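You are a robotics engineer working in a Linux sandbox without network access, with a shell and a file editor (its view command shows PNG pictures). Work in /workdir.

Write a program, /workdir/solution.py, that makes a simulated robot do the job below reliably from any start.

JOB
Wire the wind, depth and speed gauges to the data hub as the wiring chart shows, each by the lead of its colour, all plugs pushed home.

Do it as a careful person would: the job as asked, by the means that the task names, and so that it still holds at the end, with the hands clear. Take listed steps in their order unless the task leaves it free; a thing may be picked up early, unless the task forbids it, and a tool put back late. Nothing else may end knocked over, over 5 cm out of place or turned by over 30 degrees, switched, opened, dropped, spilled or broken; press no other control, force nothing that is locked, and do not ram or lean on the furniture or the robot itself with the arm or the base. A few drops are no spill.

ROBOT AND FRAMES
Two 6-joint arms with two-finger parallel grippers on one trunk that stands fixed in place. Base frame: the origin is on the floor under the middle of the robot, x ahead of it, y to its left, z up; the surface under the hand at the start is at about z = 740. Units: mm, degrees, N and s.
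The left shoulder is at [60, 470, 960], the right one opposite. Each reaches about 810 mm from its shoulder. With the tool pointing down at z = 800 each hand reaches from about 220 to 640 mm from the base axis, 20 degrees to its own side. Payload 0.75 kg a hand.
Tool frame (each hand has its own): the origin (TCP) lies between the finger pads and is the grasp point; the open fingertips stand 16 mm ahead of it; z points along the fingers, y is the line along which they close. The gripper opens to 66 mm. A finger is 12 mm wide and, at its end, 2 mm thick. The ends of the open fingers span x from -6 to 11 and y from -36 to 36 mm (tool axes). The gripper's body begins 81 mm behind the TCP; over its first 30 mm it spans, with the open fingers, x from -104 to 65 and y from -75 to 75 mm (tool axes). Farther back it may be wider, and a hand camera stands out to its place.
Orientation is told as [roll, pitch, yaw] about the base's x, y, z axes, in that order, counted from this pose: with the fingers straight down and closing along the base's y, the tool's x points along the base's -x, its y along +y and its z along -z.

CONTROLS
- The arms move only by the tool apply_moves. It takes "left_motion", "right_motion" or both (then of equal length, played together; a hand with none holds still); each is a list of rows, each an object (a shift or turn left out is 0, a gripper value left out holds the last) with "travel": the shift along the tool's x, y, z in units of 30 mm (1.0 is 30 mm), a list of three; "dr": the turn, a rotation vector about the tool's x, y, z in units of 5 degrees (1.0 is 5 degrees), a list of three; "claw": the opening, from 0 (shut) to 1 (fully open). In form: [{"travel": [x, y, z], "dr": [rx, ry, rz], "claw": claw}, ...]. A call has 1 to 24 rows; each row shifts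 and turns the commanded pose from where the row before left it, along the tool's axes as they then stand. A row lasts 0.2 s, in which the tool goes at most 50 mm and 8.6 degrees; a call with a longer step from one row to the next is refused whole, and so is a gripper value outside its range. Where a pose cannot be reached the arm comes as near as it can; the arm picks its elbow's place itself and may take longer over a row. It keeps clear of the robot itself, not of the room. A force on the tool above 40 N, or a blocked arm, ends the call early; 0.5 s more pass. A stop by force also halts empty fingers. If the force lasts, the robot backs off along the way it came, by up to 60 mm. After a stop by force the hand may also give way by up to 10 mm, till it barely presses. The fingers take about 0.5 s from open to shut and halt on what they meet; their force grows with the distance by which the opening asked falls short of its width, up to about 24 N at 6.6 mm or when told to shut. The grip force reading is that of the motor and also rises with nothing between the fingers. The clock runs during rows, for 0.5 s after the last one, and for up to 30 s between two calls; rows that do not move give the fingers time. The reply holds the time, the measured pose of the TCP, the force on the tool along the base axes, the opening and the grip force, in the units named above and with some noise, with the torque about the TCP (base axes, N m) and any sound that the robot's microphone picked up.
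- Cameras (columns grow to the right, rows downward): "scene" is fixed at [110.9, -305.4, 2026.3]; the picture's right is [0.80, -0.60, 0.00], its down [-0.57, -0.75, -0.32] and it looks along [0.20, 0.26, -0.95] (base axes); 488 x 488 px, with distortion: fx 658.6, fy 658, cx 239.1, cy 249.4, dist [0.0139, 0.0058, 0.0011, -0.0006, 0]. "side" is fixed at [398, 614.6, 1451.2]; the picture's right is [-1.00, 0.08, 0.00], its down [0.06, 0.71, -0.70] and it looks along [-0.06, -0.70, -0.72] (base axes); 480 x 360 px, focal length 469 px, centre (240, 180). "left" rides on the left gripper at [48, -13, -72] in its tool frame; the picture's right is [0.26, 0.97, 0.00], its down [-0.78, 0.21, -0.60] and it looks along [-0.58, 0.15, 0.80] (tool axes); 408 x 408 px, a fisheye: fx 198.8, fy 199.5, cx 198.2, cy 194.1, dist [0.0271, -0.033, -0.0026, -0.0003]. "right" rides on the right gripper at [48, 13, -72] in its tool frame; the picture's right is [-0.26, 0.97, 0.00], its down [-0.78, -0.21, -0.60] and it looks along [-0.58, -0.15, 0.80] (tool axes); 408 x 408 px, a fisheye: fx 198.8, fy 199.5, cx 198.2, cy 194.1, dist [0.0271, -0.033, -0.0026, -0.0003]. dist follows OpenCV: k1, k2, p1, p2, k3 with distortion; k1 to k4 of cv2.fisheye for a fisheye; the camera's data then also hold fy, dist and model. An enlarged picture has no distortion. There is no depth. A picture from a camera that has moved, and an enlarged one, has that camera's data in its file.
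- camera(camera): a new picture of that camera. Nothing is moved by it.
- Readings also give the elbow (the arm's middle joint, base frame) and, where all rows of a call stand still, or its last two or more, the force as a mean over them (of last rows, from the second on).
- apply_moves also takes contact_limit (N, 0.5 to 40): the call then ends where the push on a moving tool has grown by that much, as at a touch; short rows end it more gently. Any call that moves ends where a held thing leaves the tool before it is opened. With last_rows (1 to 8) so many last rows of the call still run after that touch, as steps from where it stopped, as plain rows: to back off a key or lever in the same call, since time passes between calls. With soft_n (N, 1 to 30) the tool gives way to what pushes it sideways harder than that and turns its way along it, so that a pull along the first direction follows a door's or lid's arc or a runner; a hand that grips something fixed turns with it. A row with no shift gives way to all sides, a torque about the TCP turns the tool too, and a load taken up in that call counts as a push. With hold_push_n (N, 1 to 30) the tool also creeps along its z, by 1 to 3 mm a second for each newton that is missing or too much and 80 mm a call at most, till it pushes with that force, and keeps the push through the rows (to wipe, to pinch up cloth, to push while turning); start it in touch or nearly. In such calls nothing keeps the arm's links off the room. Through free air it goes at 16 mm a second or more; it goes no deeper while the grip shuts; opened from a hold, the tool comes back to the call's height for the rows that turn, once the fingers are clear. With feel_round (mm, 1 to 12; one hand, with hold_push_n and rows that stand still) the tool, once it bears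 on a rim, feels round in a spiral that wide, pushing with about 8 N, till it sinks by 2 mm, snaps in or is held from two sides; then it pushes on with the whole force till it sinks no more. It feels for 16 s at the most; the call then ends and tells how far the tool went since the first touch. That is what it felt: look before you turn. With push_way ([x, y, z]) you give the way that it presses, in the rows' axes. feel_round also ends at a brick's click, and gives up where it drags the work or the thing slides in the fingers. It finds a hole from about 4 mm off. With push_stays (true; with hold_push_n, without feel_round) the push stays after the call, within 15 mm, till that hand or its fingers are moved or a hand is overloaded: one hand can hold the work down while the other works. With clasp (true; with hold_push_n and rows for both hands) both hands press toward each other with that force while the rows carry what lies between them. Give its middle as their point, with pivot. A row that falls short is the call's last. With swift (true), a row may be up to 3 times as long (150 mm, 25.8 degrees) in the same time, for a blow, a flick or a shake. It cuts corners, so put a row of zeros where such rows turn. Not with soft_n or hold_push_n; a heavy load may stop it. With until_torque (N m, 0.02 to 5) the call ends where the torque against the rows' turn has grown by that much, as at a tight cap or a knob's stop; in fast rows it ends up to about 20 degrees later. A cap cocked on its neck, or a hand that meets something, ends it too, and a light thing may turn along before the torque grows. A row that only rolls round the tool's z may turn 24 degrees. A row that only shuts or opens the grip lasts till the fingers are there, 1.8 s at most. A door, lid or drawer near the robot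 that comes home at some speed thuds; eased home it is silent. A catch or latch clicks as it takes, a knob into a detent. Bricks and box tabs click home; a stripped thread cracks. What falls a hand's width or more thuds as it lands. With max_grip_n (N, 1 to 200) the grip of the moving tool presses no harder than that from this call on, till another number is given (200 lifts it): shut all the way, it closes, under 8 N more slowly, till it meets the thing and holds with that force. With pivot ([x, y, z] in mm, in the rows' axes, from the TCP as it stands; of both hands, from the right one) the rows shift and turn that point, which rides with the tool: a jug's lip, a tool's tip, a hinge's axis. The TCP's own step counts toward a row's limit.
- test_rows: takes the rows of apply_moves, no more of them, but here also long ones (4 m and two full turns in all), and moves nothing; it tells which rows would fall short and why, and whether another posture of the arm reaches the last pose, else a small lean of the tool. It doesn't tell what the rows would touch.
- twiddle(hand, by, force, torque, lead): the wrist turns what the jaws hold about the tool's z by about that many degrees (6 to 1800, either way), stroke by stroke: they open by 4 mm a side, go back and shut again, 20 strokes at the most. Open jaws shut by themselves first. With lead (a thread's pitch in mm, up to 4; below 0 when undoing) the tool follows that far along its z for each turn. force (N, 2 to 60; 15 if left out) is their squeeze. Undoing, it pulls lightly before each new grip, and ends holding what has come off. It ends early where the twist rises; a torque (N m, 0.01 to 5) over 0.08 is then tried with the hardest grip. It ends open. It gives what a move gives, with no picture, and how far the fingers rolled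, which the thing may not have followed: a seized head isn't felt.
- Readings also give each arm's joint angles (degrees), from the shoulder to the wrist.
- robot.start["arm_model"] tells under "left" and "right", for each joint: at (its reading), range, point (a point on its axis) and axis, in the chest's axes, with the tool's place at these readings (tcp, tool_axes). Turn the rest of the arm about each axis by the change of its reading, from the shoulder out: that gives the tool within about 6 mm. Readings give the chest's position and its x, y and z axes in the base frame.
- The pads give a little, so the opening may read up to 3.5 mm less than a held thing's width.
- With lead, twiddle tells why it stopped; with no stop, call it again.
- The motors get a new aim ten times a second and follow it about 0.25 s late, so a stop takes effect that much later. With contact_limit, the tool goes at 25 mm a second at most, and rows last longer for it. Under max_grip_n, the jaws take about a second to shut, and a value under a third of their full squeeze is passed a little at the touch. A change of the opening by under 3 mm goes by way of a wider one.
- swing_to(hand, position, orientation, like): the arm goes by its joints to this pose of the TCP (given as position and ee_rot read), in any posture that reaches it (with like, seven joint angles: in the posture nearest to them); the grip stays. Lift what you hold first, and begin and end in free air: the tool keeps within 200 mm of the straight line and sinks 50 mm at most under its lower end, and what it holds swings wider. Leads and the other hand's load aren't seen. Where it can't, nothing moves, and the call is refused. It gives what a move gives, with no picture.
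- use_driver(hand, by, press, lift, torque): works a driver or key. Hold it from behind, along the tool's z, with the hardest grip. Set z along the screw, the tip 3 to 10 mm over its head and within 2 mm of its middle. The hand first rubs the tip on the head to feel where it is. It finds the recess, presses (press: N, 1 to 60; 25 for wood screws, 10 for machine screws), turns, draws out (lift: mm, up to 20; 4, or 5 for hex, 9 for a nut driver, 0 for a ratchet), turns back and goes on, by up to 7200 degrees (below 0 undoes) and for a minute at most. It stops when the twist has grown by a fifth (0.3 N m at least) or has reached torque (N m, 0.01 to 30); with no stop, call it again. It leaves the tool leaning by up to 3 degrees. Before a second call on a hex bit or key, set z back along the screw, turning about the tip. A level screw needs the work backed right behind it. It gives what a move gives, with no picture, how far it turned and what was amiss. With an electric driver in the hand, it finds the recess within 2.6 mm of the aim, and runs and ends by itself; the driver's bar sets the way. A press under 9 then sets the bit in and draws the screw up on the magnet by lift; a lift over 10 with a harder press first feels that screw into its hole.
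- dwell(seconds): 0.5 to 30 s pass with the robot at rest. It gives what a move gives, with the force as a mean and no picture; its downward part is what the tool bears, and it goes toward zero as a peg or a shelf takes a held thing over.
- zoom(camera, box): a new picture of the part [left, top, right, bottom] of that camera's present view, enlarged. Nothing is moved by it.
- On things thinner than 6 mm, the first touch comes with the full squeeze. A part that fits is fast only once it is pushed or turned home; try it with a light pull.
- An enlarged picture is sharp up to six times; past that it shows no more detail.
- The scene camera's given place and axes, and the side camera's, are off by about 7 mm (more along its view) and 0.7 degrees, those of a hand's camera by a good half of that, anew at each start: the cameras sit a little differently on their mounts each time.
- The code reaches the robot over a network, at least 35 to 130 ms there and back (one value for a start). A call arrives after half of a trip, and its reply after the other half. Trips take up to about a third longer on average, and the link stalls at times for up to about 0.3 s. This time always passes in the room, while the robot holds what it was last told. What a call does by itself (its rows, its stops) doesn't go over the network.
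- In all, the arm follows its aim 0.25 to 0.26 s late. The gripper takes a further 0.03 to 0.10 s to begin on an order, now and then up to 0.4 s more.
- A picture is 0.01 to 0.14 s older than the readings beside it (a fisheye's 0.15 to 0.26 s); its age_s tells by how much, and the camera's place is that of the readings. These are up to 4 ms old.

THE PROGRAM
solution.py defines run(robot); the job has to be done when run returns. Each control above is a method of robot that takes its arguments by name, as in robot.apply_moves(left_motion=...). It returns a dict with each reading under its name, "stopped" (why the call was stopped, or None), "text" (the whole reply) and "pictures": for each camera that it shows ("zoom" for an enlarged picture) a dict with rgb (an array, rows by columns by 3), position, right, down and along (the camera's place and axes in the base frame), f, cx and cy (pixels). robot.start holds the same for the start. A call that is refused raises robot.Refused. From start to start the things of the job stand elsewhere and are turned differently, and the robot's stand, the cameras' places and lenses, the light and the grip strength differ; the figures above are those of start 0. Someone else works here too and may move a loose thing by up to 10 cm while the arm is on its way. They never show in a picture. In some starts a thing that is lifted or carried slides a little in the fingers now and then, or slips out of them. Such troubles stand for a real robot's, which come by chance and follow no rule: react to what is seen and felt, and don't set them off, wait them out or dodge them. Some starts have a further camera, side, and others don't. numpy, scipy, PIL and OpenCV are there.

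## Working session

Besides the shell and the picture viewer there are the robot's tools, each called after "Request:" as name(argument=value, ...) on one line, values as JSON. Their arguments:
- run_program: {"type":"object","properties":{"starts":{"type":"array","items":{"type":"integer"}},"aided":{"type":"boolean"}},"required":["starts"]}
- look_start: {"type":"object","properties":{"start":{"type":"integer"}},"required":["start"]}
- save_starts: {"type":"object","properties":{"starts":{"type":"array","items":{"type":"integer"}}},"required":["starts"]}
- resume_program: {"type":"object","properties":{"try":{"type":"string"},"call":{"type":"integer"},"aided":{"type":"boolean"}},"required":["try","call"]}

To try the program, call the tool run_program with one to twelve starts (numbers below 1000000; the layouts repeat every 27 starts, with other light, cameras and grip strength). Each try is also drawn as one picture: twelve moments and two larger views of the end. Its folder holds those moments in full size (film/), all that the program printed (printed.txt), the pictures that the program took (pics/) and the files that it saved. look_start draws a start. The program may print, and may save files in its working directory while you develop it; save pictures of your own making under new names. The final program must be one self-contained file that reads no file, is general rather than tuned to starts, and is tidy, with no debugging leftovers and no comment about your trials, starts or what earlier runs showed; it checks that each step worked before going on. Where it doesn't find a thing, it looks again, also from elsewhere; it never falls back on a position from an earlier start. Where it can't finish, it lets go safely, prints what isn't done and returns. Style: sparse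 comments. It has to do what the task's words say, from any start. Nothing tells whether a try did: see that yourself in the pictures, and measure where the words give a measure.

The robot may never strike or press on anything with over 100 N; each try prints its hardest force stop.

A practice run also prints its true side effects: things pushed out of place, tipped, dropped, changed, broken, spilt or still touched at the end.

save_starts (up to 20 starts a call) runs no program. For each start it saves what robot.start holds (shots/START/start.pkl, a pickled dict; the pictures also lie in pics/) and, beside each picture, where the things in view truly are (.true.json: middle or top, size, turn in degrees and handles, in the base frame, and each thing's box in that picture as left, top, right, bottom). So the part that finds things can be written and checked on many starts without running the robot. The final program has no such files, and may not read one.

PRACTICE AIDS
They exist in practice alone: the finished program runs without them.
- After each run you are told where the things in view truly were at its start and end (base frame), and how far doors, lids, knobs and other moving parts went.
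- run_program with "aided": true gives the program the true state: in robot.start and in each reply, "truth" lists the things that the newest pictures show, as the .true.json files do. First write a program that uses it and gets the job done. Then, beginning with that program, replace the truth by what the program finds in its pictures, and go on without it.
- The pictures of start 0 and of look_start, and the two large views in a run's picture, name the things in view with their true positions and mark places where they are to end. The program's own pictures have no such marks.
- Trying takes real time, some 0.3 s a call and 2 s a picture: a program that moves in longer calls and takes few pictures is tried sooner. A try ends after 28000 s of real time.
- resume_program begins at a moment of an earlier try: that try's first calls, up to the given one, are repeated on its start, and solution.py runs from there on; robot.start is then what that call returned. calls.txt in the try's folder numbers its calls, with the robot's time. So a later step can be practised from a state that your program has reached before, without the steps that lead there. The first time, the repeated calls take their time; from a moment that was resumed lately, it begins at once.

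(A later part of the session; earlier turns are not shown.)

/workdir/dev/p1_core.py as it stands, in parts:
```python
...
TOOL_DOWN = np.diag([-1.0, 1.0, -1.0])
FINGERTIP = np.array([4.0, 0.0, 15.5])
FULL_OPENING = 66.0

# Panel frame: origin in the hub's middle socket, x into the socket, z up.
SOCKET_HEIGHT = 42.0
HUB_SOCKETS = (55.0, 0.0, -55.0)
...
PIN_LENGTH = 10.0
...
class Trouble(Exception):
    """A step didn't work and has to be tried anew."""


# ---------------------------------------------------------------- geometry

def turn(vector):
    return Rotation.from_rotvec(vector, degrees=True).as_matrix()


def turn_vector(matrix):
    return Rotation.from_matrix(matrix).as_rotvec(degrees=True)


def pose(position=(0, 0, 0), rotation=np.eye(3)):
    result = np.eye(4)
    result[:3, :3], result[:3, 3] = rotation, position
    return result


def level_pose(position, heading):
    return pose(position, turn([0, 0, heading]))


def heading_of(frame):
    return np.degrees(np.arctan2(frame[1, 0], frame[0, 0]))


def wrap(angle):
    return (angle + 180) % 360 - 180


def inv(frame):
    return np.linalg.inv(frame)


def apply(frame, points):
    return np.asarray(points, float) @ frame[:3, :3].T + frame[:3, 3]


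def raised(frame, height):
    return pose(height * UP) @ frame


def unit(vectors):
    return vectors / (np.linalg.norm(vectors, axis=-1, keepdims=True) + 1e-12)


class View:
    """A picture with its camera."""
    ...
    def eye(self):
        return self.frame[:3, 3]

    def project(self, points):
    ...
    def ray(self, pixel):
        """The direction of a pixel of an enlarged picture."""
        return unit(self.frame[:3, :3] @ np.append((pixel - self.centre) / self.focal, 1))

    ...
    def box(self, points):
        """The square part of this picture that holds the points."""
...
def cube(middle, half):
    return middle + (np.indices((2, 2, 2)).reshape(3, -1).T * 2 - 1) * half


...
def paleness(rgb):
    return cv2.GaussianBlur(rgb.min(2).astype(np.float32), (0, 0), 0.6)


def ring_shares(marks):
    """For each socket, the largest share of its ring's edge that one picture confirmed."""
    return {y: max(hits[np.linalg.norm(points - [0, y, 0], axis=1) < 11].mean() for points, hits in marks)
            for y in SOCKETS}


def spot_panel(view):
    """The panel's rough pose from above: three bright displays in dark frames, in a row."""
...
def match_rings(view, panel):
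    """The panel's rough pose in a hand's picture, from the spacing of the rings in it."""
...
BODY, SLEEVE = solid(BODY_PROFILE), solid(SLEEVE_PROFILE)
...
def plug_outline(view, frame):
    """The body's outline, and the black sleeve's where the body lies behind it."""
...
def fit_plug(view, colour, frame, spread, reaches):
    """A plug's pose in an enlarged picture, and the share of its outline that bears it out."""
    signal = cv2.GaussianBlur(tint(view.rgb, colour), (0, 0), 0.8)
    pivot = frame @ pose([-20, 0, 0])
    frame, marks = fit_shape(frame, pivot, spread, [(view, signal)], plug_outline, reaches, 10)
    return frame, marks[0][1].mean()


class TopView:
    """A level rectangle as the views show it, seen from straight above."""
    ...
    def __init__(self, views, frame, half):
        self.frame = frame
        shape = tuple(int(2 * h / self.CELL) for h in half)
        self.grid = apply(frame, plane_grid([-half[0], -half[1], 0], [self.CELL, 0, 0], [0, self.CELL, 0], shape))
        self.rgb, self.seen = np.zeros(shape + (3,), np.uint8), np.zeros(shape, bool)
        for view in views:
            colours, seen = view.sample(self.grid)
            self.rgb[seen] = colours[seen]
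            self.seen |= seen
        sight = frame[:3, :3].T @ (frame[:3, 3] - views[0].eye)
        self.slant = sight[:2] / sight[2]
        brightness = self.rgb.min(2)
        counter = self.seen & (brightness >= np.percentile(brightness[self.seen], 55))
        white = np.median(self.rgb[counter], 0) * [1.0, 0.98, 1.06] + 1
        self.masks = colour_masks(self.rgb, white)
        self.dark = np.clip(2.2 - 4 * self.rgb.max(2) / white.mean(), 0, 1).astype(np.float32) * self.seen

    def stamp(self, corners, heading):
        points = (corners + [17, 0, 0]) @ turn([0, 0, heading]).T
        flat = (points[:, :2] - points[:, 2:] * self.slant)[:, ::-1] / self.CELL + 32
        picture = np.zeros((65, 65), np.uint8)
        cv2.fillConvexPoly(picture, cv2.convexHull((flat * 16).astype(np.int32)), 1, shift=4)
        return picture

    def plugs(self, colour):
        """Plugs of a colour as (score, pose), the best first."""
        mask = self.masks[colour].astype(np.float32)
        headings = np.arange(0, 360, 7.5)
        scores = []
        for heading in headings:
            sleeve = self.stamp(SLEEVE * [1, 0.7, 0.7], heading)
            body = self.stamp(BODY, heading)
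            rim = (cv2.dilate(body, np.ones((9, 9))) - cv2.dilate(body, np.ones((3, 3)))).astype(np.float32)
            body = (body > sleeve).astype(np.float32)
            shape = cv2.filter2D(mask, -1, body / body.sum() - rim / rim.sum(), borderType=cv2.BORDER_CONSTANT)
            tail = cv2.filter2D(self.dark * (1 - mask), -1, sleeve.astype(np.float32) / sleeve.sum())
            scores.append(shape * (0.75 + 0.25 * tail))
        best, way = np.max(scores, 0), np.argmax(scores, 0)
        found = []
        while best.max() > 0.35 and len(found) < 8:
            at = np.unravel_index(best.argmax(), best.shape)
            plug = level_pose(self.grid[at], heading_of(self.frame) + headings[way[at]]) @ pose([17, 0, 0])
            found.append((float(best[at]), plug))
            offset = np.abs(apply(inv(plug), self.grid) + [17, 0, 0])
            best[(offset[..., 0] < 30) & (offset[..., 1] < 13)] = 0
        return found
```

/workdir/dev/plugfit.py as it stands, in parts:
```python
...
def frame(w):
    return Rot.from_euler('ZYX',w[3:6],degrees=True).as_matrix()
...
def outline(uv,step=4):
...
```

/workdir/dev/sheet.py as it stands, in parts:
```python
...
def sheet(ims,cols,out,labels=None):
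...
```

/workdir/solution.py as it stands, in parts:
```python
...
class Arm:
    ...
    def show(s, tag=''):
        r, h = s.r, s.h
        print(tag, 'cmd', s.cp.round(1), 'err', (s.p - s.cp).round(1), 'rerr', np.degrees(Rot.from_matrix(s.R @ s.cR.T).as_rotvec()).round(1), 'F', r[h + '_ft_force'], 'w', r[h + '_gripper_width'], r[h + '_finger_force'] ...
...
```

View /workdir/tmp/a.png

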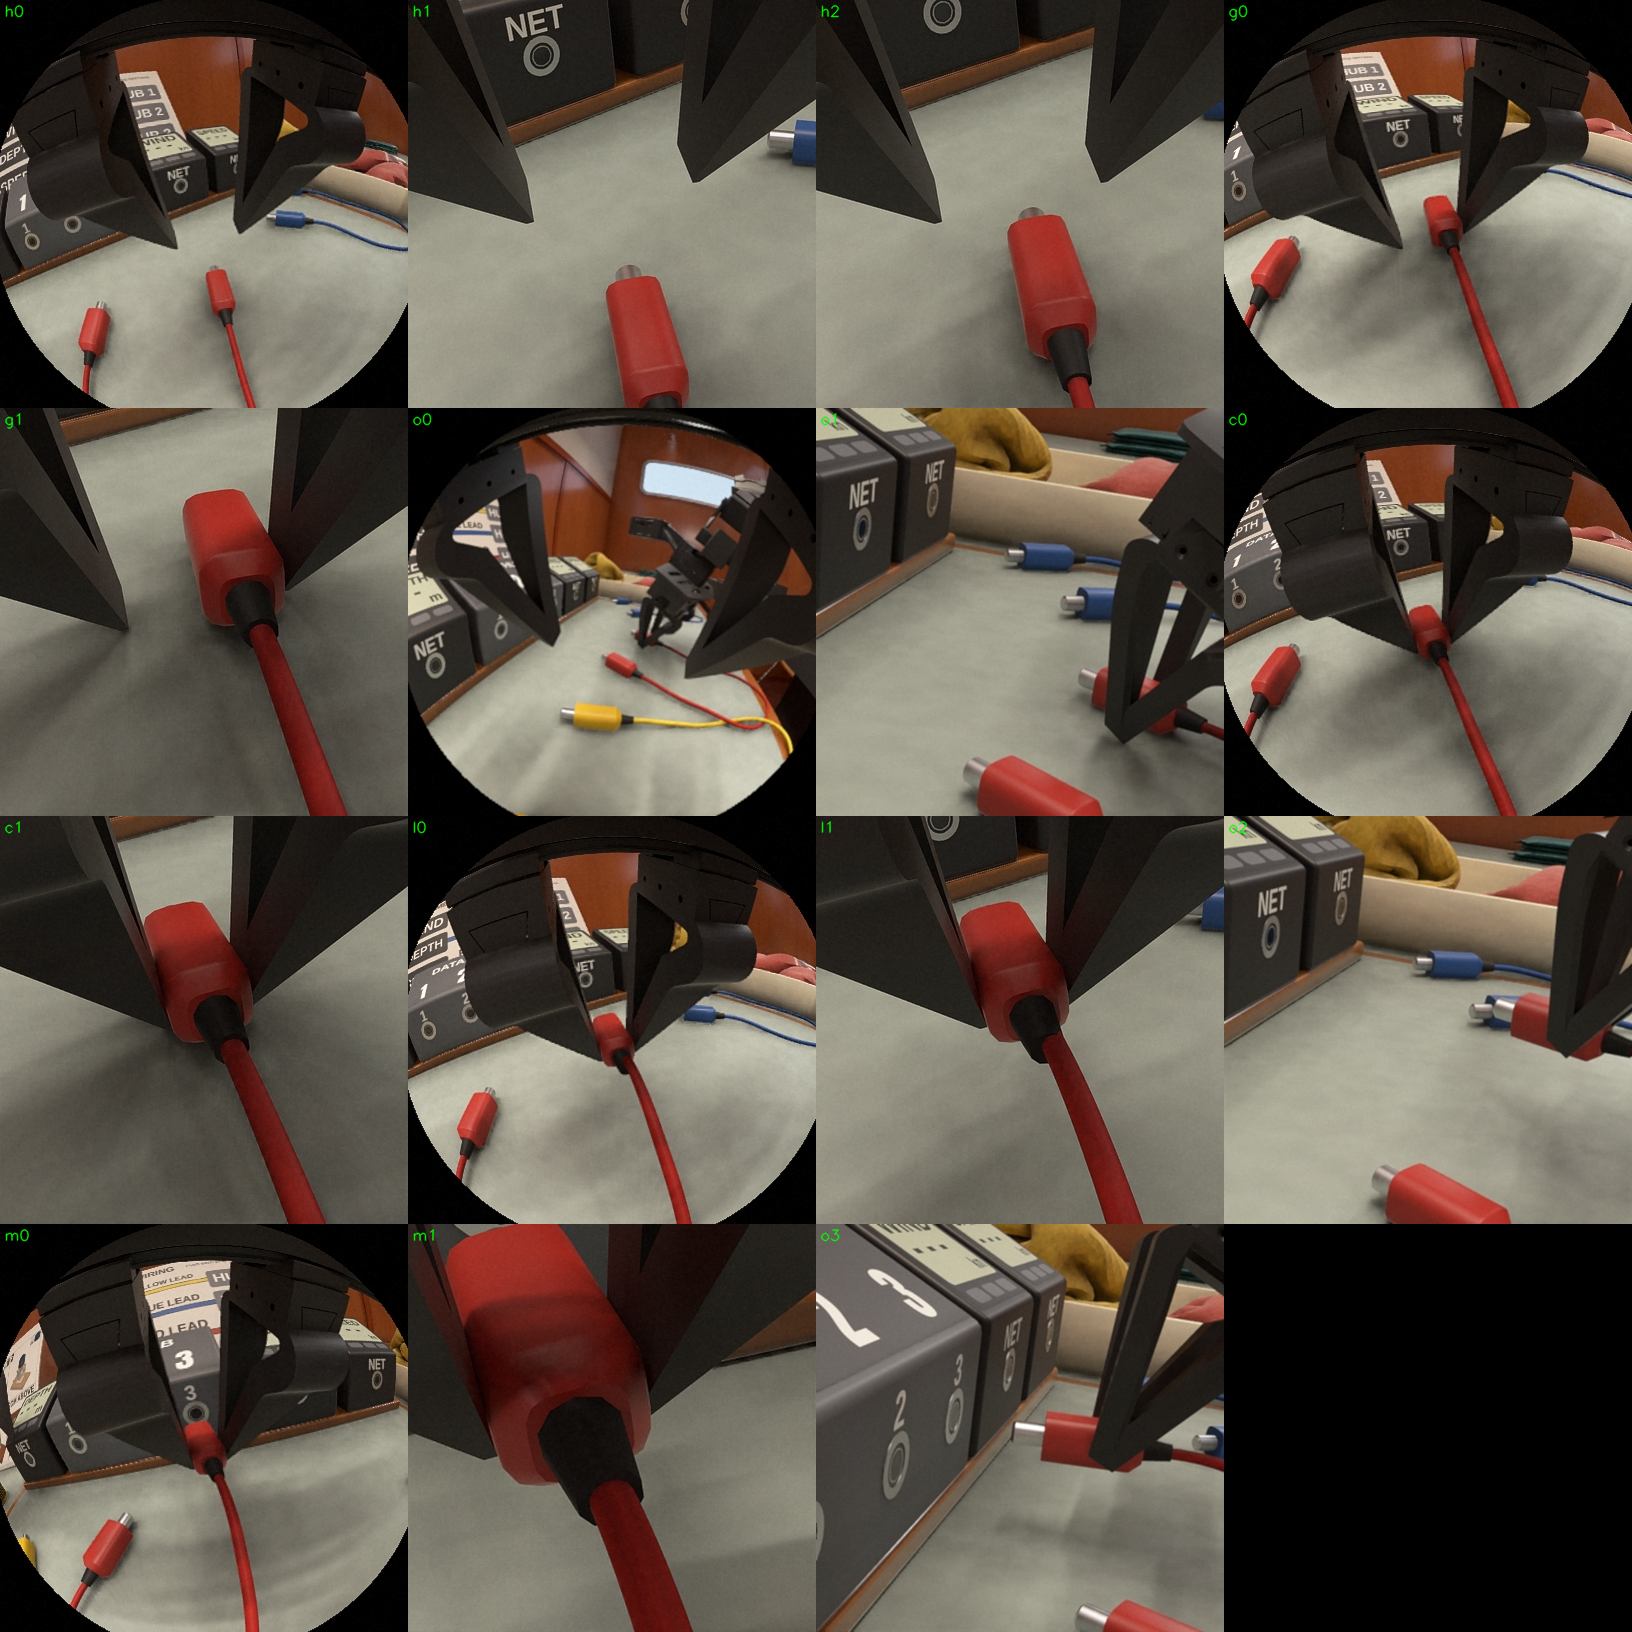

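View /workdir/start0/pics/000_scene.png

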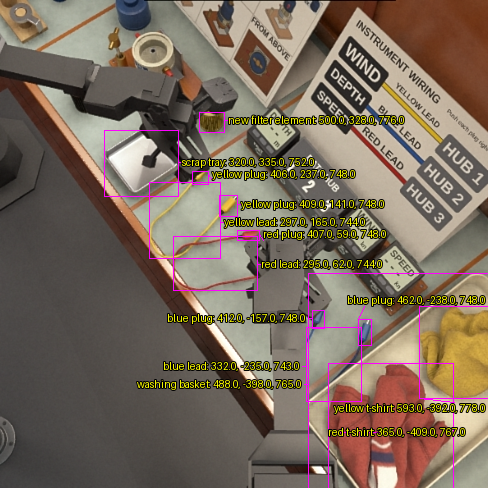

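```bash
cd /workdir && cat > tmp/t2.py <<'EOF'
import sys,pickle,time; sys.path.insert(0,'dev')
from p1_core import *; from sheet import sheet
np.set_printoptions(suppress=True,linewidth=200,precision=2)
st=pickle.load(open('shots/0/start.pkl','rb'))
print(st['arm_model']['right'])
L=dict(pickle.load(open('runs/005_start0/log.pkl','rb')))
def tool(r,h): return pose(r[h+'_position'],Rotation.from_euler('xyz',r[h+'_ee_rot'],degrees=True).as_matrix()@TOOL_DOWN)
ims=[]
G=pose([-18,0,-8],turn([0,-25,0])@TOOL_DOWN)@pose(-FINGERTIP)
def draw(v,fr):
    im=cv2.resize(v.rgb[...,::-1],None,fx=1.5,fy=1.5)
    p,n=plug_outline(v,fr)
    for u in v.project(apply(fr,p)): cv2.circle(im,tuple(((u+.5)*1.5-.5).round().astype(int)),1,(0,255,0),-1)
    return im[::-1,::-1]
for k in ('c1','l1','m1'):
    v=View(L[k]['pic']); T=tool(L[k]['r'],'right'); t0=time.time()
    f,s=fit_plug(v,'red',T@inv(G),[5,4,4,2,8,2],(8,5,3,2,1,1))
    g=inv(f)@T@pose(FINGERTIP)
    print(k,s,g[:3,3],turn_vector(g[:3,:3]@G[:3,:3].T),time.time()-t0)
    ims.append(draw(v,f))
v0=View(L['h0']['pic']); tv=TopView([v0],level_pose([400,-30,748],0),(60,60)); c=tv.plugs('red'); print([(a,b[:3,3],heading_of(b)) for a,b in c])
f=c[0][1]
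for k in ('h1','h2','g1'):
    v=View(L[k]['pic']); T=tool(L[k]['r'],'right')
    f,s=fit_plug(v,'red',f,[4,4,4,2,3,8],(5,3,2,1,1))
    print(k,s,f[:3,3],turn_vector(f[:3,:3])); ims.append(draw(v,f))
sheet(ims,3,'tmp/a.png')
EOF
python3 tmp/t2.py
```

```text
{'at': [51.93, 16.26, 0.0, 79.2, 0.11, 85.46, 51.61], 'range': [[-175.0, 175.0], [-104.0, 70.0], [0.0, 0.0], [2.0, 178.0], [-175.0, 175.0], [-105.0, 126.0], [-175.0, 175.0]], 'point': [[60.0, -470.0, -48.0], [60.0, -470.0, 0.0], [60.0, -470.0, 0.0], [147.0, -358.9, 271.3], [269.8, -202.1, 252.3], [331.2, -123.7, 242.8], [330.0, -124.9, 138.0]], 'axis': [[0.0, 0.0, 1.0], [-0.7873, 0.6166, 0.0], [0.0, 0.0, 0.0], [-0.7873, 0.6166, 0.0], [0.6138, 0.7837, -0.0952], [-0.7872, 0.6167, 0.0019], [-0.0114, -0.0115, -0.9999]], 'slides': [False, False, False, False, False, False, False], 'tcp': [329.0, -126.0, 43.0], 'tool_axes': [[-0.9999, -0.0046, 0.0107], [-0.0047, 0.9999, -0.0114], [-0.0106, -0.0115, -0.9999]]}
c1 0.864406779661017 [-29.77   1.39  -5.72] [ 1.97 -1.42 -0.47] 0.02967214584350586
l1 0.8587570621468926 [-29.64   1.35  -5.48] [ 2.05 -1.42 -0.43] 0.026742219924926758
m1 0.8192090395480226 [-28.73   0.86  -6.13] [ 2.12 -1.41 -0.19] 0.025732040405273438
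[(0.8462942242622375, array([379.03, -34.  , 748.  ]), np.float64(150.0))]
h1 0.6 [380.55 -34.59 746.11] [ -0.55   1.15 147.45]
h2 0.48427672955974843 [382.17 -36.02 739.83] [ -4.33   3.53 147.11]
g1 0.678082191780822 [379.02 -35.61 745.33] [  1.99  -1.68 147.32]
```

View /workdir/tmp/a.png

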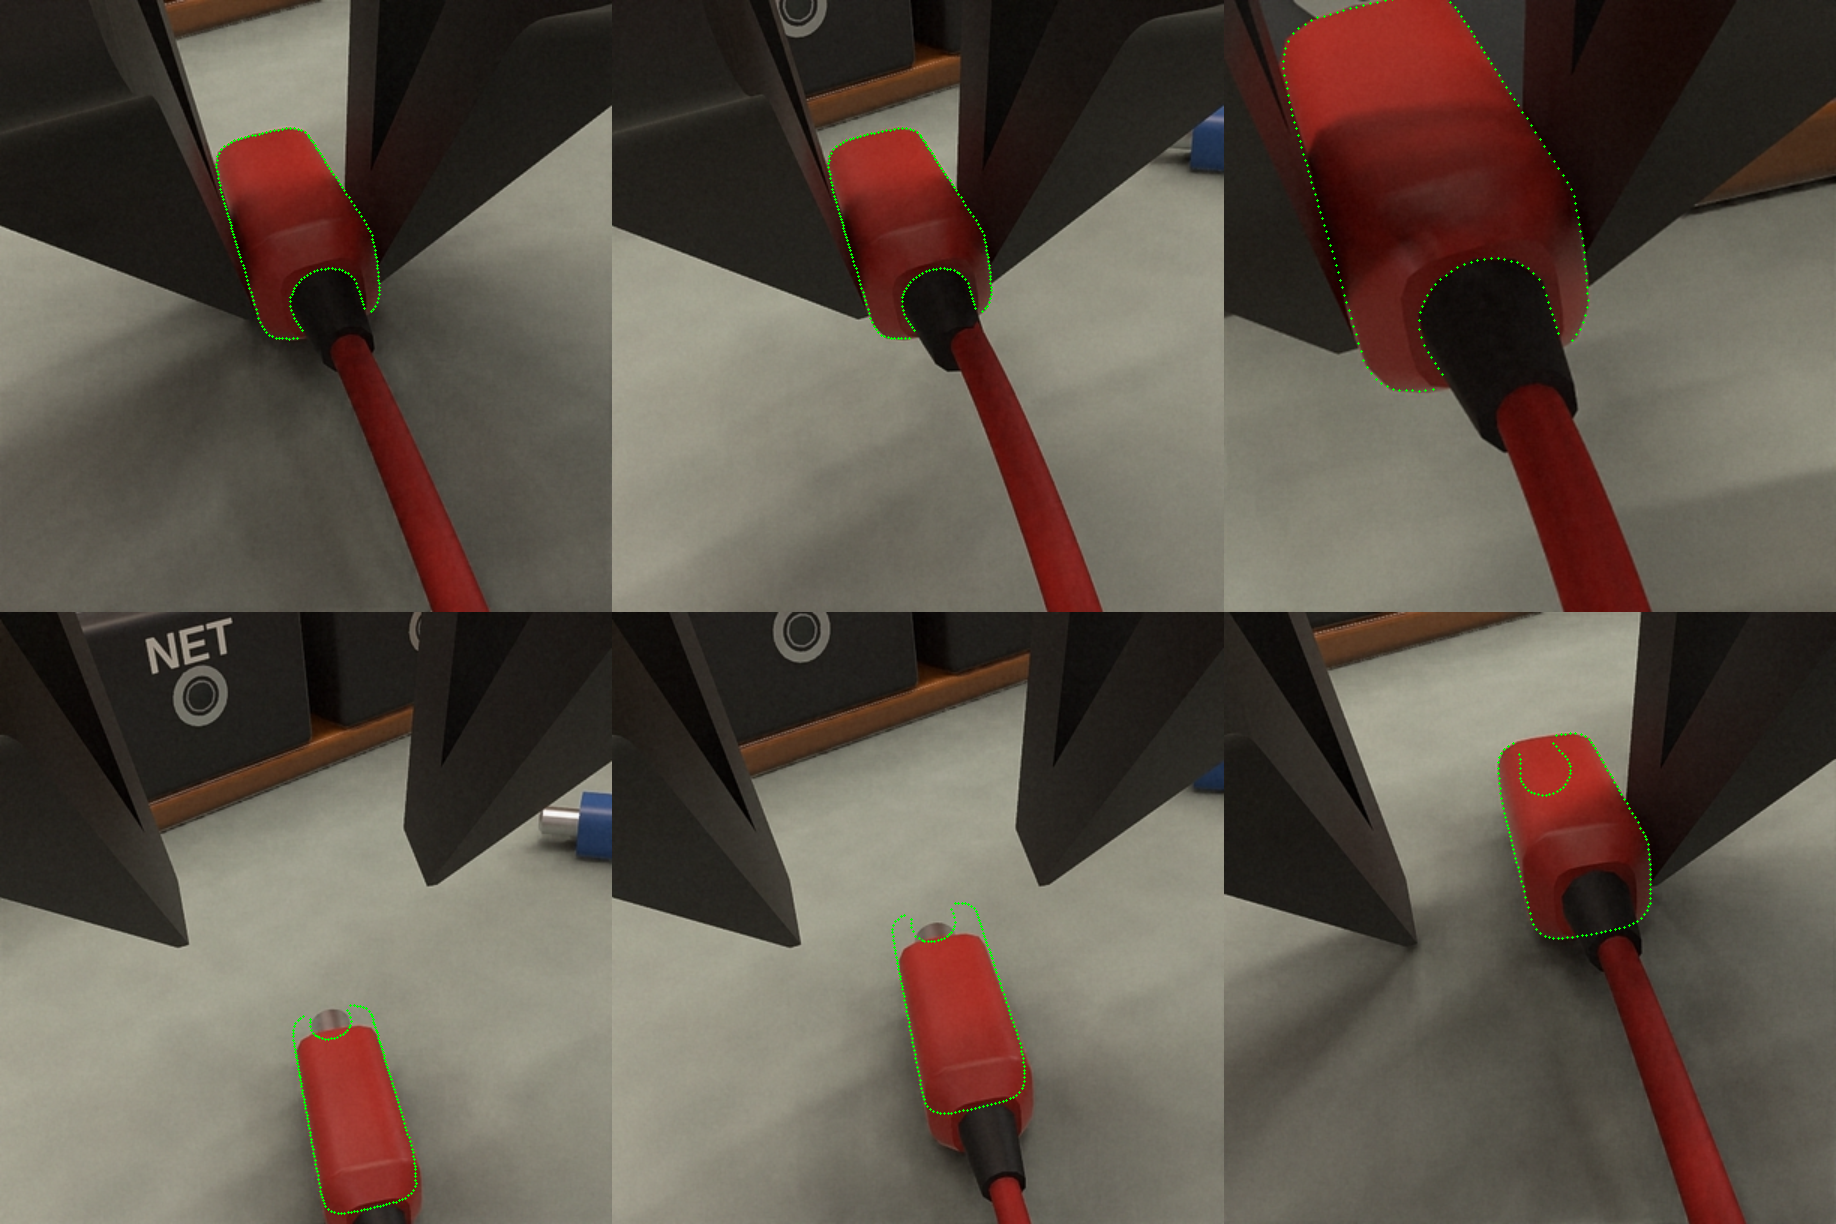

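```bash
cd /workdir && cat > tmp/t3.py <<'EOF'
import sys,pickle,time; sys.path.insert(0,'dev')
from p1_core import *; from sheet import sheet
L=dict(pickle.load(open('runs/005_start0/log.pkl','rb')))
v0=View(L['h0']['pic']); tv=TopView([v0],level_pose([400,-30,748],0),(60,60))
print(tv.slant)
g=lambda a: cv2.cvtColor((a*255).astype(np.uint8),cv2.COLOR_GRAY2BGR)
ims=[tv.rgb[...,::-1],g(tv.masks['red']*1.),g(tv.dark),g(tv.stamp(BODY,-30)*.5+tv.stamp(SLEEVE,-30)*.5),g(tv.stamp(BODY,150)*.5+tv.stamp(SLEEVE,150)*.5)]
sheet([cv2.resize(i,None,fx=4,fy=4,interpolation=0) for i in ims],5,'tmp/a.png')
EOF
python3 tmp/t3.py
```

```text
[-0.7305282   0.40465533]
```

View /workdir/tmp/a.png

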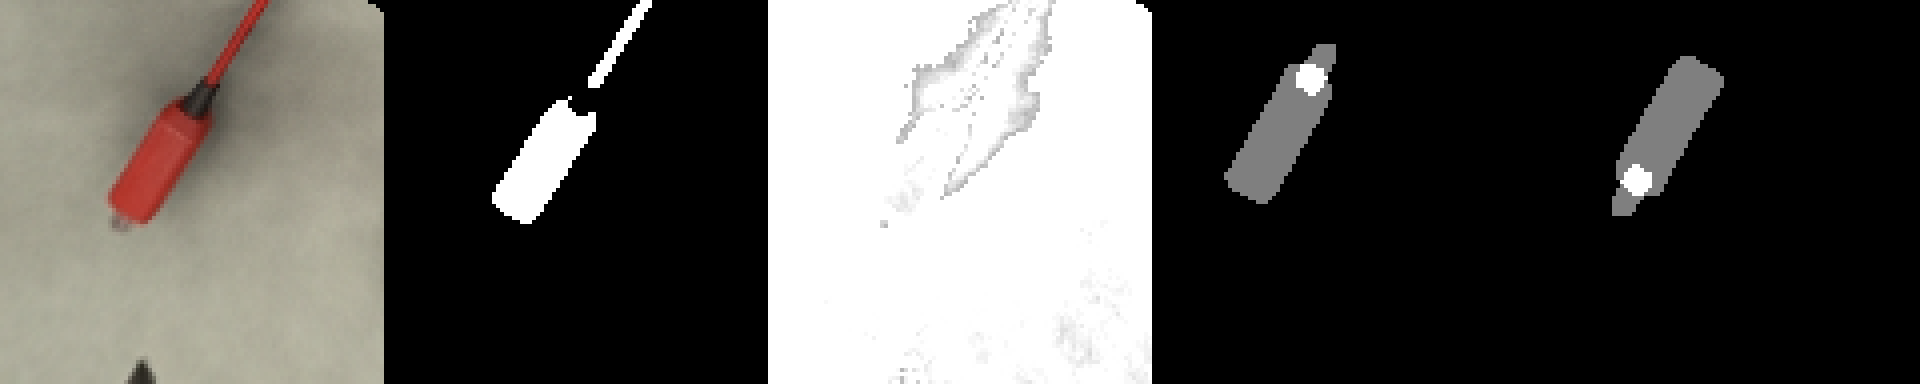

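```bash
cd /workdir && python3 - <<'EOF'
s=open('dev/p1_core.py').read()
s=s.replace("np.clip(2.2 - 4 * self.rgb.max(2) / white.mean(), 0, 1)","np.clip(2.2 - 4.0 * self.rgb.max(2) / white.mean(), 0, 1)")
s=s.replace("""            tail = cv2.filter2D(self.dark * (1 - mask), -1, sleeve.astype(np.float32) / sleeve.sum())
            scores.append(shape * (0.75 + 0.25 * tail))
""","""            tail = cv2.filter2D(self.dark * (1 - mask), -1, sleeve.astype(np.float32) / sleeve.sum())
            cable = self.stamp(cube([-51, 0, -1], [3, 1, 1]), heading).astype(np.float32)
            lead = cv2.filter2D(cv2.dilate(mask, np.ones((5, 5))), -1, cable / cable.sum())
            scores.append(shape * (0.6 + 0.25 * tail + 0.15 * lead))
""")
s=s.replace("return middle + (np.indices((2, 2, 2))","return np.asarray(middle) + (np.indices((2, 2, 2))")
open('dev/p1_core.py','w').write(s)
EOF
cat > dev/p2_arm.py <<'EOF'


# ---------------------------------------------------------------- the arms

class Chain:
    """An arm's kinematics, in the frame of its readings."""

    def __init__(self, start, side):
        model = start["arm_model"][side]
        chest = pose(start["chest position"], np.array(start["chest axes"], float).T)
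        self.joints = np.flatnonzero(np.linalg.norm(model["axis"], axis=1) > 0.5)
        self.home = np.array(model["at"], float)[self.joints]
        self.limits = np.array(model["range"], float)[self.joints].T
        self.points = apply(chest, model["point"])[self.joints]
        self.axes = unit(np.array(model["axis"], float)[self.joints] @ chest[:3, :3].T)
        tool = Rotation.from_matrix(np.array(model["tool_axes"], float).T).as_matrix()
        self.tool = chest @ pose(model["tcp"], tool)

    def forward(self, angles):
        """The tool's pose, and how it changes with each joint."""
        link, axes, points = np.eye(4), [], []
        for rotation, axis, point in zip(turn(self.axes * (angles - self.home)[:, None]), self.axes, self.points):
            axes.append(link[:3, :3] @ axis)
            points.append(apply(link, point))
            link = link @ pose(point - rotation @ point, rotation)
        tool = link @ self.tool
        return tool, np.hstack([np.radians(np.cross(axes, tool[:3, 3] - points)), axes]).T

    def solve(self, target, angles):
        """The joint angles for a pose, next to the given ones; None if it is out of reach."""
        for _ in range(25):
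            tool, slopes = self.forward(angles)
            miss = np.append(target[:3, 3] - tool[:3, 3], turn_vector(target[:3, :3] @ tool[:3, :3].T))
            if np.abs(miss).max() < 0.01:
                return angles
            step = np.linalg.solve(slopes.T @ slopes + 1e-3 * np.eye(6), slopes.T @ miss)
            angles = np.clip(angles + step * min(1, 25 / np.abs(step).max()), *self.limits)
        return None

    def ease(self, target):
        """By how many degrees a pose keeps clear of joint limits, a straight elbow and a straight wrist."""
        angles = self.solve(target, self.home)
        if angles is None:
            return -90.0
        room = np.minimum(angles - self.limits[0], self.limits[1] - angles).min()
        return min(room - 4, angles[2] - 38, angles[4] - 20)


def straight_path(start, targets, step):
    for end in targets:
        shift, rotation = end[:3, 3] - start[:3, 3], turn_vector(start[:3, :3].T @ end[:3, :3])
        count = int(max(np.linalg.norm(shift) / step, np.linalg.norm(rotation) / min(step, 5.0))) + 1
        for share in np.arange(1, count + 1) / count:
            yield pose(start[:3, 3] + share * shift, start[:3, :3] @ turn(share * rotation))
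        start = end


class Hand:
    """An arm with its gripper and camera, steered in the world frame."""

    def __init__(self, robot, side):
        self.robot, self.side = robot, side
        self.sign = 1 if side == "left" else -1
        self.chain = Chain(robot.start, side)
        self.reply = robot.start
        self.lens = robot.start["pictures"][side]
        self.mount = inv(self.read_pose()) @ View(self.lens).frame
        self.mount_shift = np.zeros(3)
        self.tilt, self.shift = np.eye(3), np.zeros(3)
        self.slack = np.zeros(6)
        self.pressed = np.zeros(6)

    def read(self, name):
        return self.reply[f"{self.side}_{name}"]

    def read_pose(self):
        rotation = Rotation.from_euler("xyz", self.read("ee_rot"), degrees=True).as_matrix()
        return pose(self.read("position"), rotation @ TOOL_DOWN)

    def to_world(self, reading):
        return pose(reading[:3, 3] + self.shift, self.tilt @ reading[:3, :3])

    def to_reading(self, world):
        return pose(world[:3, 3] - self.shift, self.tilt.T @ world[:3, :3])

    @property
    def pose(self):
        return self.to_world(self.read_pose())

    @property
    def width(self):
        return self.read("gripper_width")

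    def ease(self, target):
        return self.chain.ease(self.to_reading(target))

    def correct(self, change, views=()):
        """Takes in that the hand, and the views it has just taken, truly stand changed by this."""
        reading, truly = self.read_pose(), change @ self.pose
        self.tilt, self.shift = truly[:3, :3] @ reading[:3, :3].T, truly[:3, 3] - reading[:3, 3]
        for view in views:
            view.frame = change @ view.frame

    def play(self, rows, **options):
        for first in range(0, len(rows), 24):
            self.reply = self.robot.apply_moves(**{f"{self.side}_motion": rows[first:first + 24]}, **options)
            if self.reply["stopped"]:
                self.slack, self.pressed = np.zeros(6), np.zeros(6)
                raise Stopped(f"the {self.side} hand was stopped: {self.reply['stopped']}")

    def move(self, *targets, step=24.0, opening=None, rest=0, pressing=False):
        """Takes the TCP along straight lines, adding to each joint what its friction swallows.

        With pressing, what the arm falls short by is kept in mind and given back by the next move.
        """
        now = self.read_pose()
        angles = self.chain.solve(now, np.array(self.read("joint angles"))[self.chain.joints])
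        if angles is None:
            raise Trouble(f"the {self.side} arm is at the end of its reach")
        aim = self.chain.forward(angles + self.slack + self.pressed)[0]
        slack, rows = self.slack, []
        for place in straight_path(now, [self.to_reading(target) for target in targets], step):
            wanted = self.chain.solve(place, angles)
            if wanted is None:
                raise Trouble(f"the way is out of the {self.side} arm's reach")
            moving = np.abs(wanted - angles) > JOINT_GRAIN
            slack = np.where(moving, np.sign(wanted - angles) * JOINT_PLAY, slack)
            angles = np.where(moving, wanted, angles)
            for goal in straight_path(aim, [self.chain.forward(angles + slack)[0]], 45.0):
                change = inv(aim) @ goal
                rows.append({"travel": (change[:3, 3] / 30).tolist(), "dr": (turn_vector(change[:3, :3]) / 5).tolist()})
                aim = goal
        if opening is not None:
            rows[0]["claw"] = opening / FULL_OPENING
        self.slack, self.pressed = slack, np.zeros(6)
        self.play(rows + [{"travel": [0, 0, 0]}] * rest)
        reached = self.chain.solve(self.read_pose(), angles)
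        if pressing and reached is not None:
            self.pressed = angles - reached

    def settle(self, target, within):
        for _ in range(4):
            if np.linalg.norm(self.pose[:3, 3] - target[:3, 3]) < within:
                break
            self.move(target, step=6.0, rest=2)

    def grip(self, opening):
        self.play([{"claw": opening / FULL_OPENING}])

    def view(self, data):
        reading = View(data).frame @ inv(self.mount)
        return View(data, self.to_world(reading) @ pose(self.mount_shift) @ inv(reading))

    def look(self, points=None):
        """A picture from the hand's camera; with points, one enlarged to hold them."""
        if points is None:
            return self.view(self.robot.camera(camera=self.side)["pictures"][self.side])
        whole = View(self.lens)
        whole.frame = self.pose @ pose(self.mount_shift) @ self.mount
        return self.view(self.robot.zoom(camera=self.side, box=whole.box(points))["pictures"]["zoom"])

    def find_fingertips(self):
        """Finds how the camera sits on the hand, from the open fingertips against the counter."""
        across = np.array([0, self.width / 2, 0])
        tips = np.array([FINGERTIP + across, FINGERTIP - across])
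        view = self.look(apply(self.pose, cube(FINGERTIP, [8, 42, 8])))
        view.frame = self.mount
        brightness = cv2.GaussianBlur(view.rgb.max(2), (0, 0), 1.0)
        dark = cv2.morphologyEx(np.uint8(brightness < 0.6 * np.percentile(brightness, 80)), cv2.MORPH_OPEN, np.ones((2, 2)))
        labels = cv2.connectedComponents(dark)[1]
        rays = []
        for tip in tips:
            root, end = view.project([tip + [0, 0.15 * tip[1], -22], tip])
            column, row = np.clip(root, 0, len(labels) - 1).astype(int)
            pixels = np.argwhere((labels == labels[row, column]) & (labels > 0))[:, ::-1]
            if not len(pixels):
                return False
            rays.append(view.ray(pixels[(pixels @ (end - root)).argmax()]))
        depths = np.linalg.lstsq(np.stack([rays[0], -rays[1]], 1), 2 * across, rcond=None)[0]
        seen = view.eye + depths[:, None] * rays
        shift = FINGERTIP - seen.mean(0)
        if np.linalg.norm(shift) > 12 or np.abs(seen + shift - tips).max() > 1.0:
            return False
        self.mount_shift = shift
        return True

    def sight_panel(self, panel, views, spread, reaches):
        """Corrects the hand's pose by the panel's edges in its views; tells how well each ring showed."""
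        pictures = [(view, paleness(view.rgb)) for view in views]
        seen, marks = fit_shape(panel, pose(self.pose[:3, 3]), spread, pictures, panel_outline, reaches, 15)
        shares = ring_shares(marks)
        if max(shares.values()) > 0.2:
            self.correct(panel @ inv(seen), views)
        return shares
EOF
python3 - <<'EOF'
s=open('/workdir/dev/p1_core.py').read()
s=s.replace('''FULL_OPENING = 66.0
''','''FULL_OPENING = 66.0
JOINT_PLAY = np.array([0.14, 0.66, 0.38, 0.0, 0.18, 0.0])
JOINT_GRAIN = 0.03
''')
s=s.replace('''    """A step didn't work and has to be tried anew."""
''','''    """A step didn't work and has to be tried anew."""


class Stopped(Trouble):
    """The robot ended a move early."""
''')
open('/workdir/dev/p1_core.py','w').write(s)
EOF
cat > dev/wrap.py <<'EOF'


# ================================================================ DEV WRAPPER
import pickle as _pk, os as _os, time as _time, traceback as _tb, functools as _ft
np.set_printoptions(suppress=True, linewidth=220, precision=1)
_N = [0]; _STATE = {'t': 0, 'calls': 0, 'truth': None}
_os.makedirs('dbg', exist_ok=True)
def _save(tag, obj):
    _N[0] += 1
    _pk.dump(obj, open(f'dbg/{_N[0]:04d}_{tag}.pkl', 'wb'))
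    return _N[0]
def say(*a):
    print(f"[{_STATE['calls']:3d} {_STATE['t']:5.0f}]", *a, flush=True)
def fp(T): return f"{T[:3,3]} r{turn_vector(T[:3,:3])}"
def truth_plugs():
    return [(t['name'][0], t['centre'], round(wrap(t['yaw'] + 90)), t['tilt']) for t in (_STATE['truth'] or []) if 'plug' in t['name']]
class _Rec:
    def __init__(s, robot): s._r = robot; s.start = robot.start; s.Refused = robot.Refused; s.f = open('calls.pkl', 'wb')
    def __getattr__(s, name):
        def call(**kw):
            r = getattr(s._r, name)(**kw)
            _STATE['calls'] += 1; _STATE['t'] = r.get('time', _STATE['t']) or _STATE['t']
            if r.get('truth'): _STATE['truth'] = r['truth']
            _pk.dump((name, kw, r), s.f); s.f.flush()
            for l in (r.get('text') or '').split('\n'):
                if 'sound' in l.lower() or 'heard' in l.lower(): say('   SOUND', l)
            if r.get('stopped'): say('   STOP', r['stopped'])
            return r
        return call
_fit0 = fit_shape
def fit_shape(frame, pivot, spread, pictures, outline, reaches, least_step):
    out, marks = _fit0(frame, pivot, spread, pictures, outline, reaches, least_step)
    _N[0] += 1
    for k, ((view, _), (pts, hits)) in enumerate(zip(pictures, marks)):
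        im = np.ascontiguousarray(view.rgb[..., ::-1])
        im = cv2.resize(im, None, fx=1.5, fy=1.5)
        for u, h in zip(view.project(apply(out, pts)), hits):
            if np.all(np.abs(u) < 2000): cv2.circle(im, tuple(int(v) for v in ((u + .5) * 1.5 - .5).round()), 1, (0, 255, 0) if h else (255, 0, 255), -1)
        if view.eye[2] < 1300: im = im[::-1, ::-1]
        cv2.imwrite(f"dbg/{_STATE['calls']:03d}_{_N[0]:03d}_{outline.__name__[:-8]}{k}.jpg", im, [1, 88])
    return out, marks
def _trace(cls, name, show=lambda r, *a, **k: r):
    f = getattr(cls, name)
    @_ft.wraps(f)
    def g(*a, **k):
        try: r = f(*a, **k)
        except Trouble as e:
            say(name, 'TROUBLE', e); raise
        say(name, show(r, *a, **k))
        return r
    setattr(cls, name, g)
_trace(Hand, 'find_fingertips', lambda r, h: f"{h.side} {r} {h.mount_shift}")
_trace(Hand, 'sight_panel', lambda r, h, *a: f"{h.side} {(np.array(list(r.values()))*100).astype(int)} shift {h.shift} tilt {turn_vector(h.tilt)}")
EOF
cat > dev/build.py <<'EOF'
import sys
parts = ['p1_core', 'p2_arm'] + sys.argv[1:]
open('/workdir/solution.py', 'w').write(''.join(open(f'/workdir/dev/{p}.py').read() for p in parts))
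compile(open('/workdir/solution.py').read(), 'solution.py', 'exec')
EOF
cat > dev/x1.py <<'EOF'


def tool_pose(position, heading=0.0, pitch=0.0, roll=0.0):
    return pose(position, turn([0, 0, heading]) @ turn([roll, 0, 0]) @ turn([0, -pitch, 0]) @ TOOL_DOWN)
def grasp(pitch): return tool_pose([-17, 0, -7], pitch=pitch) @ pose(-FINGERTIP)
def run(robot):
    robot = _Rec(robot)
    hands = {s: Hand(robot, s) for s in ('left', 'right')}
    for h in hands.values(): h.move(tool_pose([330, 470 * h.sign, 1020]))
    whole = View(robot.camera(camera='scene')['pictures']['scene'])
    P = spot_panel(whole)
    def zooms(P, x0, x1):
        return [View(robot.zoom(camera='scene', box=whole.box(apply(P, cube([(x0+x1)/2, y, 0], [(x1-x0)/2, 170, 40]))))['pictures']['zoom']) for y in (125, -185)]
    vs = zooms(P, -310, 90)
    P, m = fit_shape(P, P @ pose([40, -50, 50]), [8, 8, .01, .01, .01, 3], [(v, paleness(v.rgb)) for v in vs], panel_outline, (5, 3, 2), 25)
    say('panel', fp(P))
    tv = TopView([whole] + vs, P @ pose([-165, -35, -34]), (165, 320))
    cv2.imwrite('top.png', tv.rgb[::-1, ::-1, ::-1])
    for c in tv.masks: say(c, [(round(s, 2), p[:2, 3], round(heading_of(p))) for s, p in tv.plugs(c)])
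    say(truth_plugs())
    for h in hands.values():
        y = 95 if h.sign > 0 else -137
        t = P @ tool_pose([-190, y, 70])
        h.move(raised(t, 120), t, rest=3)
        h.find_fingertips()
        h.move(P @ tool_pose([-87, y, 76], pitch=40), rest=3)
        v = h.look(); Q = match_rings(v, P)
        h.correct(P @ inv(Q), [v])
        h.sight_panel(P, [v], [8, 8, 8, 3, 3, 3], (3, 2, 1, 1))
        if h.sign > 0: h.move(raised(t, 120), tool_pose([330, 470 * h.sign, 1020]))
    h = hands['right']
    plug = min([p for s, p in tv.plugs('red')[:2]], key=lambda p: p[1, 3])
    G = grasp(25)
    for height in (45, 22):
        h.move(raised(plug @ G, height), opening=30, rest=3)
        if height == 45:
            v = h.look(); c = TopView([v], pose(apply(plug, [-17, 0, 0])), (60, 60)).plugs('red')
            say([(round(s, 2), p[:2, 3], round(heading_of(p))) for s, p in c]); plug = c[0][1]
        v = h.look(apply(plug, cube([-20, 0, 0], [32, 16, 14])))
        plug, share = fit_plug(v, 'red', plug, [4, 4, 4, 1, 1, 8], (5, 3, 2, 1, 1)); say('plug', fp(plug), share)
        plug = level_pose(plug[:3, 3], heading_of(plug))
    h.move(plug @ G, step=6, rest=2); say('miss', h.pose[:3, 3] - (plug @ G)[:3, 3], h.read('mean force'))
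    h.settle(plug @ G, 1.5); say('miss', h.pose[:3, 3] - (plug @ G)[:3, 3], h.read('mean force'))
    h.grip(0); say('width', h.width)
    held = inv(G)
    h.move(raised(h.pose, 55), step=12)
    S = P @ pose([0, -55, 0])
    o = hands['left']
    t = P @ tool_pose([-60, 110, 50], heading=-85, pitch=45)
    o.move(raised(t, 150), t)
    def obs(tag):
        v = o.look(apply(S, cube([-15, 0, 0], [30, 10, 20]))); cv2.imwrite(f'obs_{tag}.png', v.rgb[::-1, ::-1, ::-1]); say(truth_plugs()[2:4])
    for gap in (35, 14, 4, 4):
        goal = S @ pose([-PIN_LENGTH - gap, 0, 0])
        h.move(goal @ inv(held), step=15 if gap > 20 else 5, rest=2); say('miss', h.pose[:3, 3] - (goal @ inv(held))[:3, 3])
        h.settle(goal @ inv(held), 0.8); say('miss', h.pose[:3, 3] - (goal @ inv(held))[:3, 3])
        vs = [h.look(), h.look(np.vstack([apply(h.pose @ held, cube([-20, 0, 0], [22, 11, 11])), apply(S, cube([0, 0, 0], [0, 13, 13]))]))]
        h.sight_panel(P, vs, [3, 3, 3, 1, 1, 1], (4, 3, 2, 1, 1) if gap > 20 else (2, 1, 1))
        plug, share = fit_plug(vs[1], 'red', h.pose @ held, [4, 2, 3, 2, 8, 2], (5, 3, 2, 1, 1))
        held = inv(h.pose) @ plug
        say('in hand', fp(G @ held), round(share, 2), 'tip', apply(inv(S) @ plug, [PIN_LENGTH, 0, 0]), turn_vector((inv(S) @ plug)[:3, :3]))
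        obs(gap)
    for depth in (-1, 2, 5, 8, 11, 14):
        goal = S @ pose([-PIN_LENGTH + depth, 0, 0])
        h.move(goal @ inv(held), step=1.5, rest=2, pressing=True)
        say(depth, 'tip', apply(inv(S) @ h.pose @ held, [PIN_LENGTH, 0, 0]), h.read('mean force'), h.read('torque'))
        obs(f'd{depth}')
    print(h.reply['text'])
    h.move(h.pose, rest=2); say('tip', apply(inv(S) @ h.pose @ held, [PIN_LENGTH, 0, 0]), h.read('mean force'))
    h.grip(26); obs('open')
    h.move(raised(h.pose, 70), step=10, rest=2); obs('end')
EOF
python3 dev/build.py wrap x1
```

```text
(no output)
```

Request:
run_program(starts=[0], aided=true)

```text
start 0: the program ran to its end; ended at 96 s after 74 calls; force stops 0; side effects: none; picture: runs/008_start0/film.png
truly, at the start (base frame, mm): yellow lead middle [297.0, 165.0, 744.0]; yellow plug middle [406.0, 237.0, 748.0], turned -74.0 degrees; yellow plug middle [409.0, 141.0, 748.0], turned -77.0 degrees; red lead middle [295.0, 62.0, 744.0]; red plug middle [407.0, 59.0, 748.0], turned -118.0 degrees; red plug middle [386.0, -33.0, 748.0], turned -118.0 degrees; blue lead middle [332.0, -235.0, 743.0]; blue plug middle [412.0, -157.0, 748.0], turned -58.0 degrees; blue plug middle [462.0, -238.0, 748.0], turned -58.0 degrees; scrap tray middle [320.0, 335.0, 752.0], turned -90.0 degrees; new filter element middle [500.0, 328.0, 776.0], turned -90.0 degrees; red t-shirt middle [365.0, -409.0, 767.0], its own corners (two of the hem, then the upper outer ends) [[393.0, -422.0, 746.0], [404.0, -399.0, 746.0], [354.0, -317.0, 745.0], [458.0, -485.0, 745.0]], the middle of its top edge [351.0, -453.0, 745.0], 25% lying open; washing basket middle [488.0, -398.0, 765.0], turned -90.0 degrees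; yellow t-shirt middle [593.0, -392.0, 778.0], its own corners (two of the hem, then the upper outer ends) [[610.0, -370.0, 745.0], [602.0, -421.0, 746.0], [630.0, -474.0, 745.0], [543.0, -344.0, 745.0]], the middle of its top edge [596.0, -421.0, 811.0], 18% lying open
truly, at the end (base frame, mm): yellow lead middle [313.0, 143.0, 745.0]; yellow plug middle [405.0, 237.0, 748.0], turned -68.0 degrees; yellow plug middle [424.0, 147.0, 748.0], turned -59.0 degrees; red lead middle [361.0, 43.0, 744.0]; red plug middle [445.0, 67.0, 748.0], turned -112.0 degrees; red plug middle [496.0, 15.0, 748.0], turned -86.0 degrees; blue lead middle [332.0, -235.0, 743.0]; blue plug middle [412.0, -157.0, 748.0], turned -58.0 degrees; blue plug middle [462.0, -238.0, 748.0], turned -58.0 degrees; new filter element middle [500.0, 328.0, 776.0], turned -90.0 degrees; wiring chart middle [728.0, 18.0, 873.0], turned -88.0 degrees; scrap tray middle [320.0, 335.0, 752.0], turned -90.0 degrees; tee bolt middle [419.0, 557.0, 807.0], turned -140.0 degrees; leaflet middle [714.0, 490.0, 873.0], turned -90.0 degrees; clogged filter element middle [305.0, 535.0, 776.0], turned -90.0 degrees; yellow t-shirt middle [593.0, -392.0, 778.0], its own corners (two of the hem, then the upper outer ends) [[610.0, -370.0, 745.0], [602.0, -421.0, 746.0], [630.0, -474.0, 745.0], [543.0, -344.0, 745.0]], the middle of its top edge [596.0, -421.0, 811.0], 18% lying open
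 -0.4] [-0.9 -0.3  0. ]
[ 50    71] [('r', [445.0, 67.0, 748.0], -22, 90), ('r', [494.0, -2.0, 782.0], 0, 90)]
[ 51    73] miss [-0.1 -0.6  1. ]
[ 54    76] miss [-0.1 -0.   0.1]
[ 56    76] sight_panel right [100 100  48  62  48  96] shift [-6.7  1.4  0.2] tilt [-2.9 -1.8  4.2]
[ 56    76] in hand [-1.8 -1.1  1. ] r[-6.9 -1.3 -0.7] 0.9 tip [-4.3  0.   0. ] [-0.2  0.1 -0. ]
[ 57    76] [('r', [445.0, 67.0, 748.0], -22, 90), ('r', [493.0, -3.0, 782.0], 0, 90)]
[ 58    78] -1 tip [-0.5  0.8  2.2] [-5.91, -6.79, 1.13] [-0.03, -0.11, 0.03]
[ 59    78] [('r', [445.0, 67.0, 748.0], -22, 90), ('r', [497.0, -2.0, 784.0], 0, 90)]
[ 60    80] 2 tip [0.2 3.2 4.8] [-11.51, -11.98, 1.72] [0.06, -0.12, 0.04]
[ 61    80] [('r', [445.0, 67.0, 748.0], -22, 90), ('r', [498.0, 1.0, 787.0], 0, 90)]
[ 62    82] 5 tip [0.1 6.1 4. ] [-12.43, -12.32, 2.43] [0.16, -0.05, 0.04]
[ 63    82] [('r', [445.0, 67.0, 748.0], -22, 90), ('r', [498.0, 3.0, 786.0], 1, 90)]
[ 64    84] 8 tip [0.1 8.1 3.7] [-14.09, -13.35, 1.74] [0.11, -0.13, 0.04]
[ 65    84] [('r', [445.0, 67.0, 748.0], -22, 90), ('r', [498.0, 5.0, 786.0], 0, 90)]
[ 66    87] 11 tip [ 0.3 11.7  4.2] [-12.22, -10.02, 2.3] [0.11, 0.05, -0.01]
[ 67    87] [('r', [445.0, 67.0, 748.0], -22, 90), ('r', [498.0, 8.0, 786.0], 1, 90)]
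[ 68    91] 14 tip [ 0.1 14.5  4. ] [-15.75, -12.99, 3.08] [0.2, -0.01, 0.02]
[ 69    91] [('r', [445.0, 67.0, 748.0], -22, 90), ('r', [498.0, 11.0, 786.0], 1, 90)]
time: 91.0
left_position: [467.2, 167.8, 824.8]
left_ee_rot: [-1.0, -44.1, -84.0]
left_ft_force: [0.0, 1.1, 1.3]
left_mean force: [-0.01, -0.06, 0.8]
left_torque: [0.01, 0.0, -0.03]
left_gripper_width: 65.9
left_finger_force: 0.1
left_joint angles: [22.5, 33.3, 0.0, 101.2, 64.8, 43.2, -110.7]
left_elbow: [258.1, 388.1, 1177.9]
right_position: [504.6, 5.9, 794.3]
right_ee_rot: [11.1, -21.0, -7.1]
right_ft_force: [-15.4, -12.4, 2.5]
right_mean force: [-15.75, -12.99, 3.08]
right_torque: [0.2, -0.01, 0.02]
right_gripper_width: 15.4
right_finger_force: 24.3
right_joint angles: [50.3, 60.6, 0.0, 44.5, -13.6, 54.7, 61.2]
right_elbow: [246.1, -246.0, 1055.9]
right joints allow a turn about the tool's z of: [110.0, -230.0]
chest position: [-0.0, 0.0, 959.9]
chest axes: [[1.0, 0.0, 0.0002], [0.0, 1.0, 0.0], [-0.0002, 0.0, 1.0]]
[ 70    92] tip [ 0.  16.6  6.6] [-9.59, -9.75, 0.96]
[ 72    93] [('r', [445.0, 67.0, 748.0], -22, 90), ('r', [496.0, 15.0, 748.0], 4, 90)]
[ 74    96] [('r', [445.0, 67.0, 748.0], -22, 90), ('r', [496.0, 15.0, 748.0], 4, 90)]
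```

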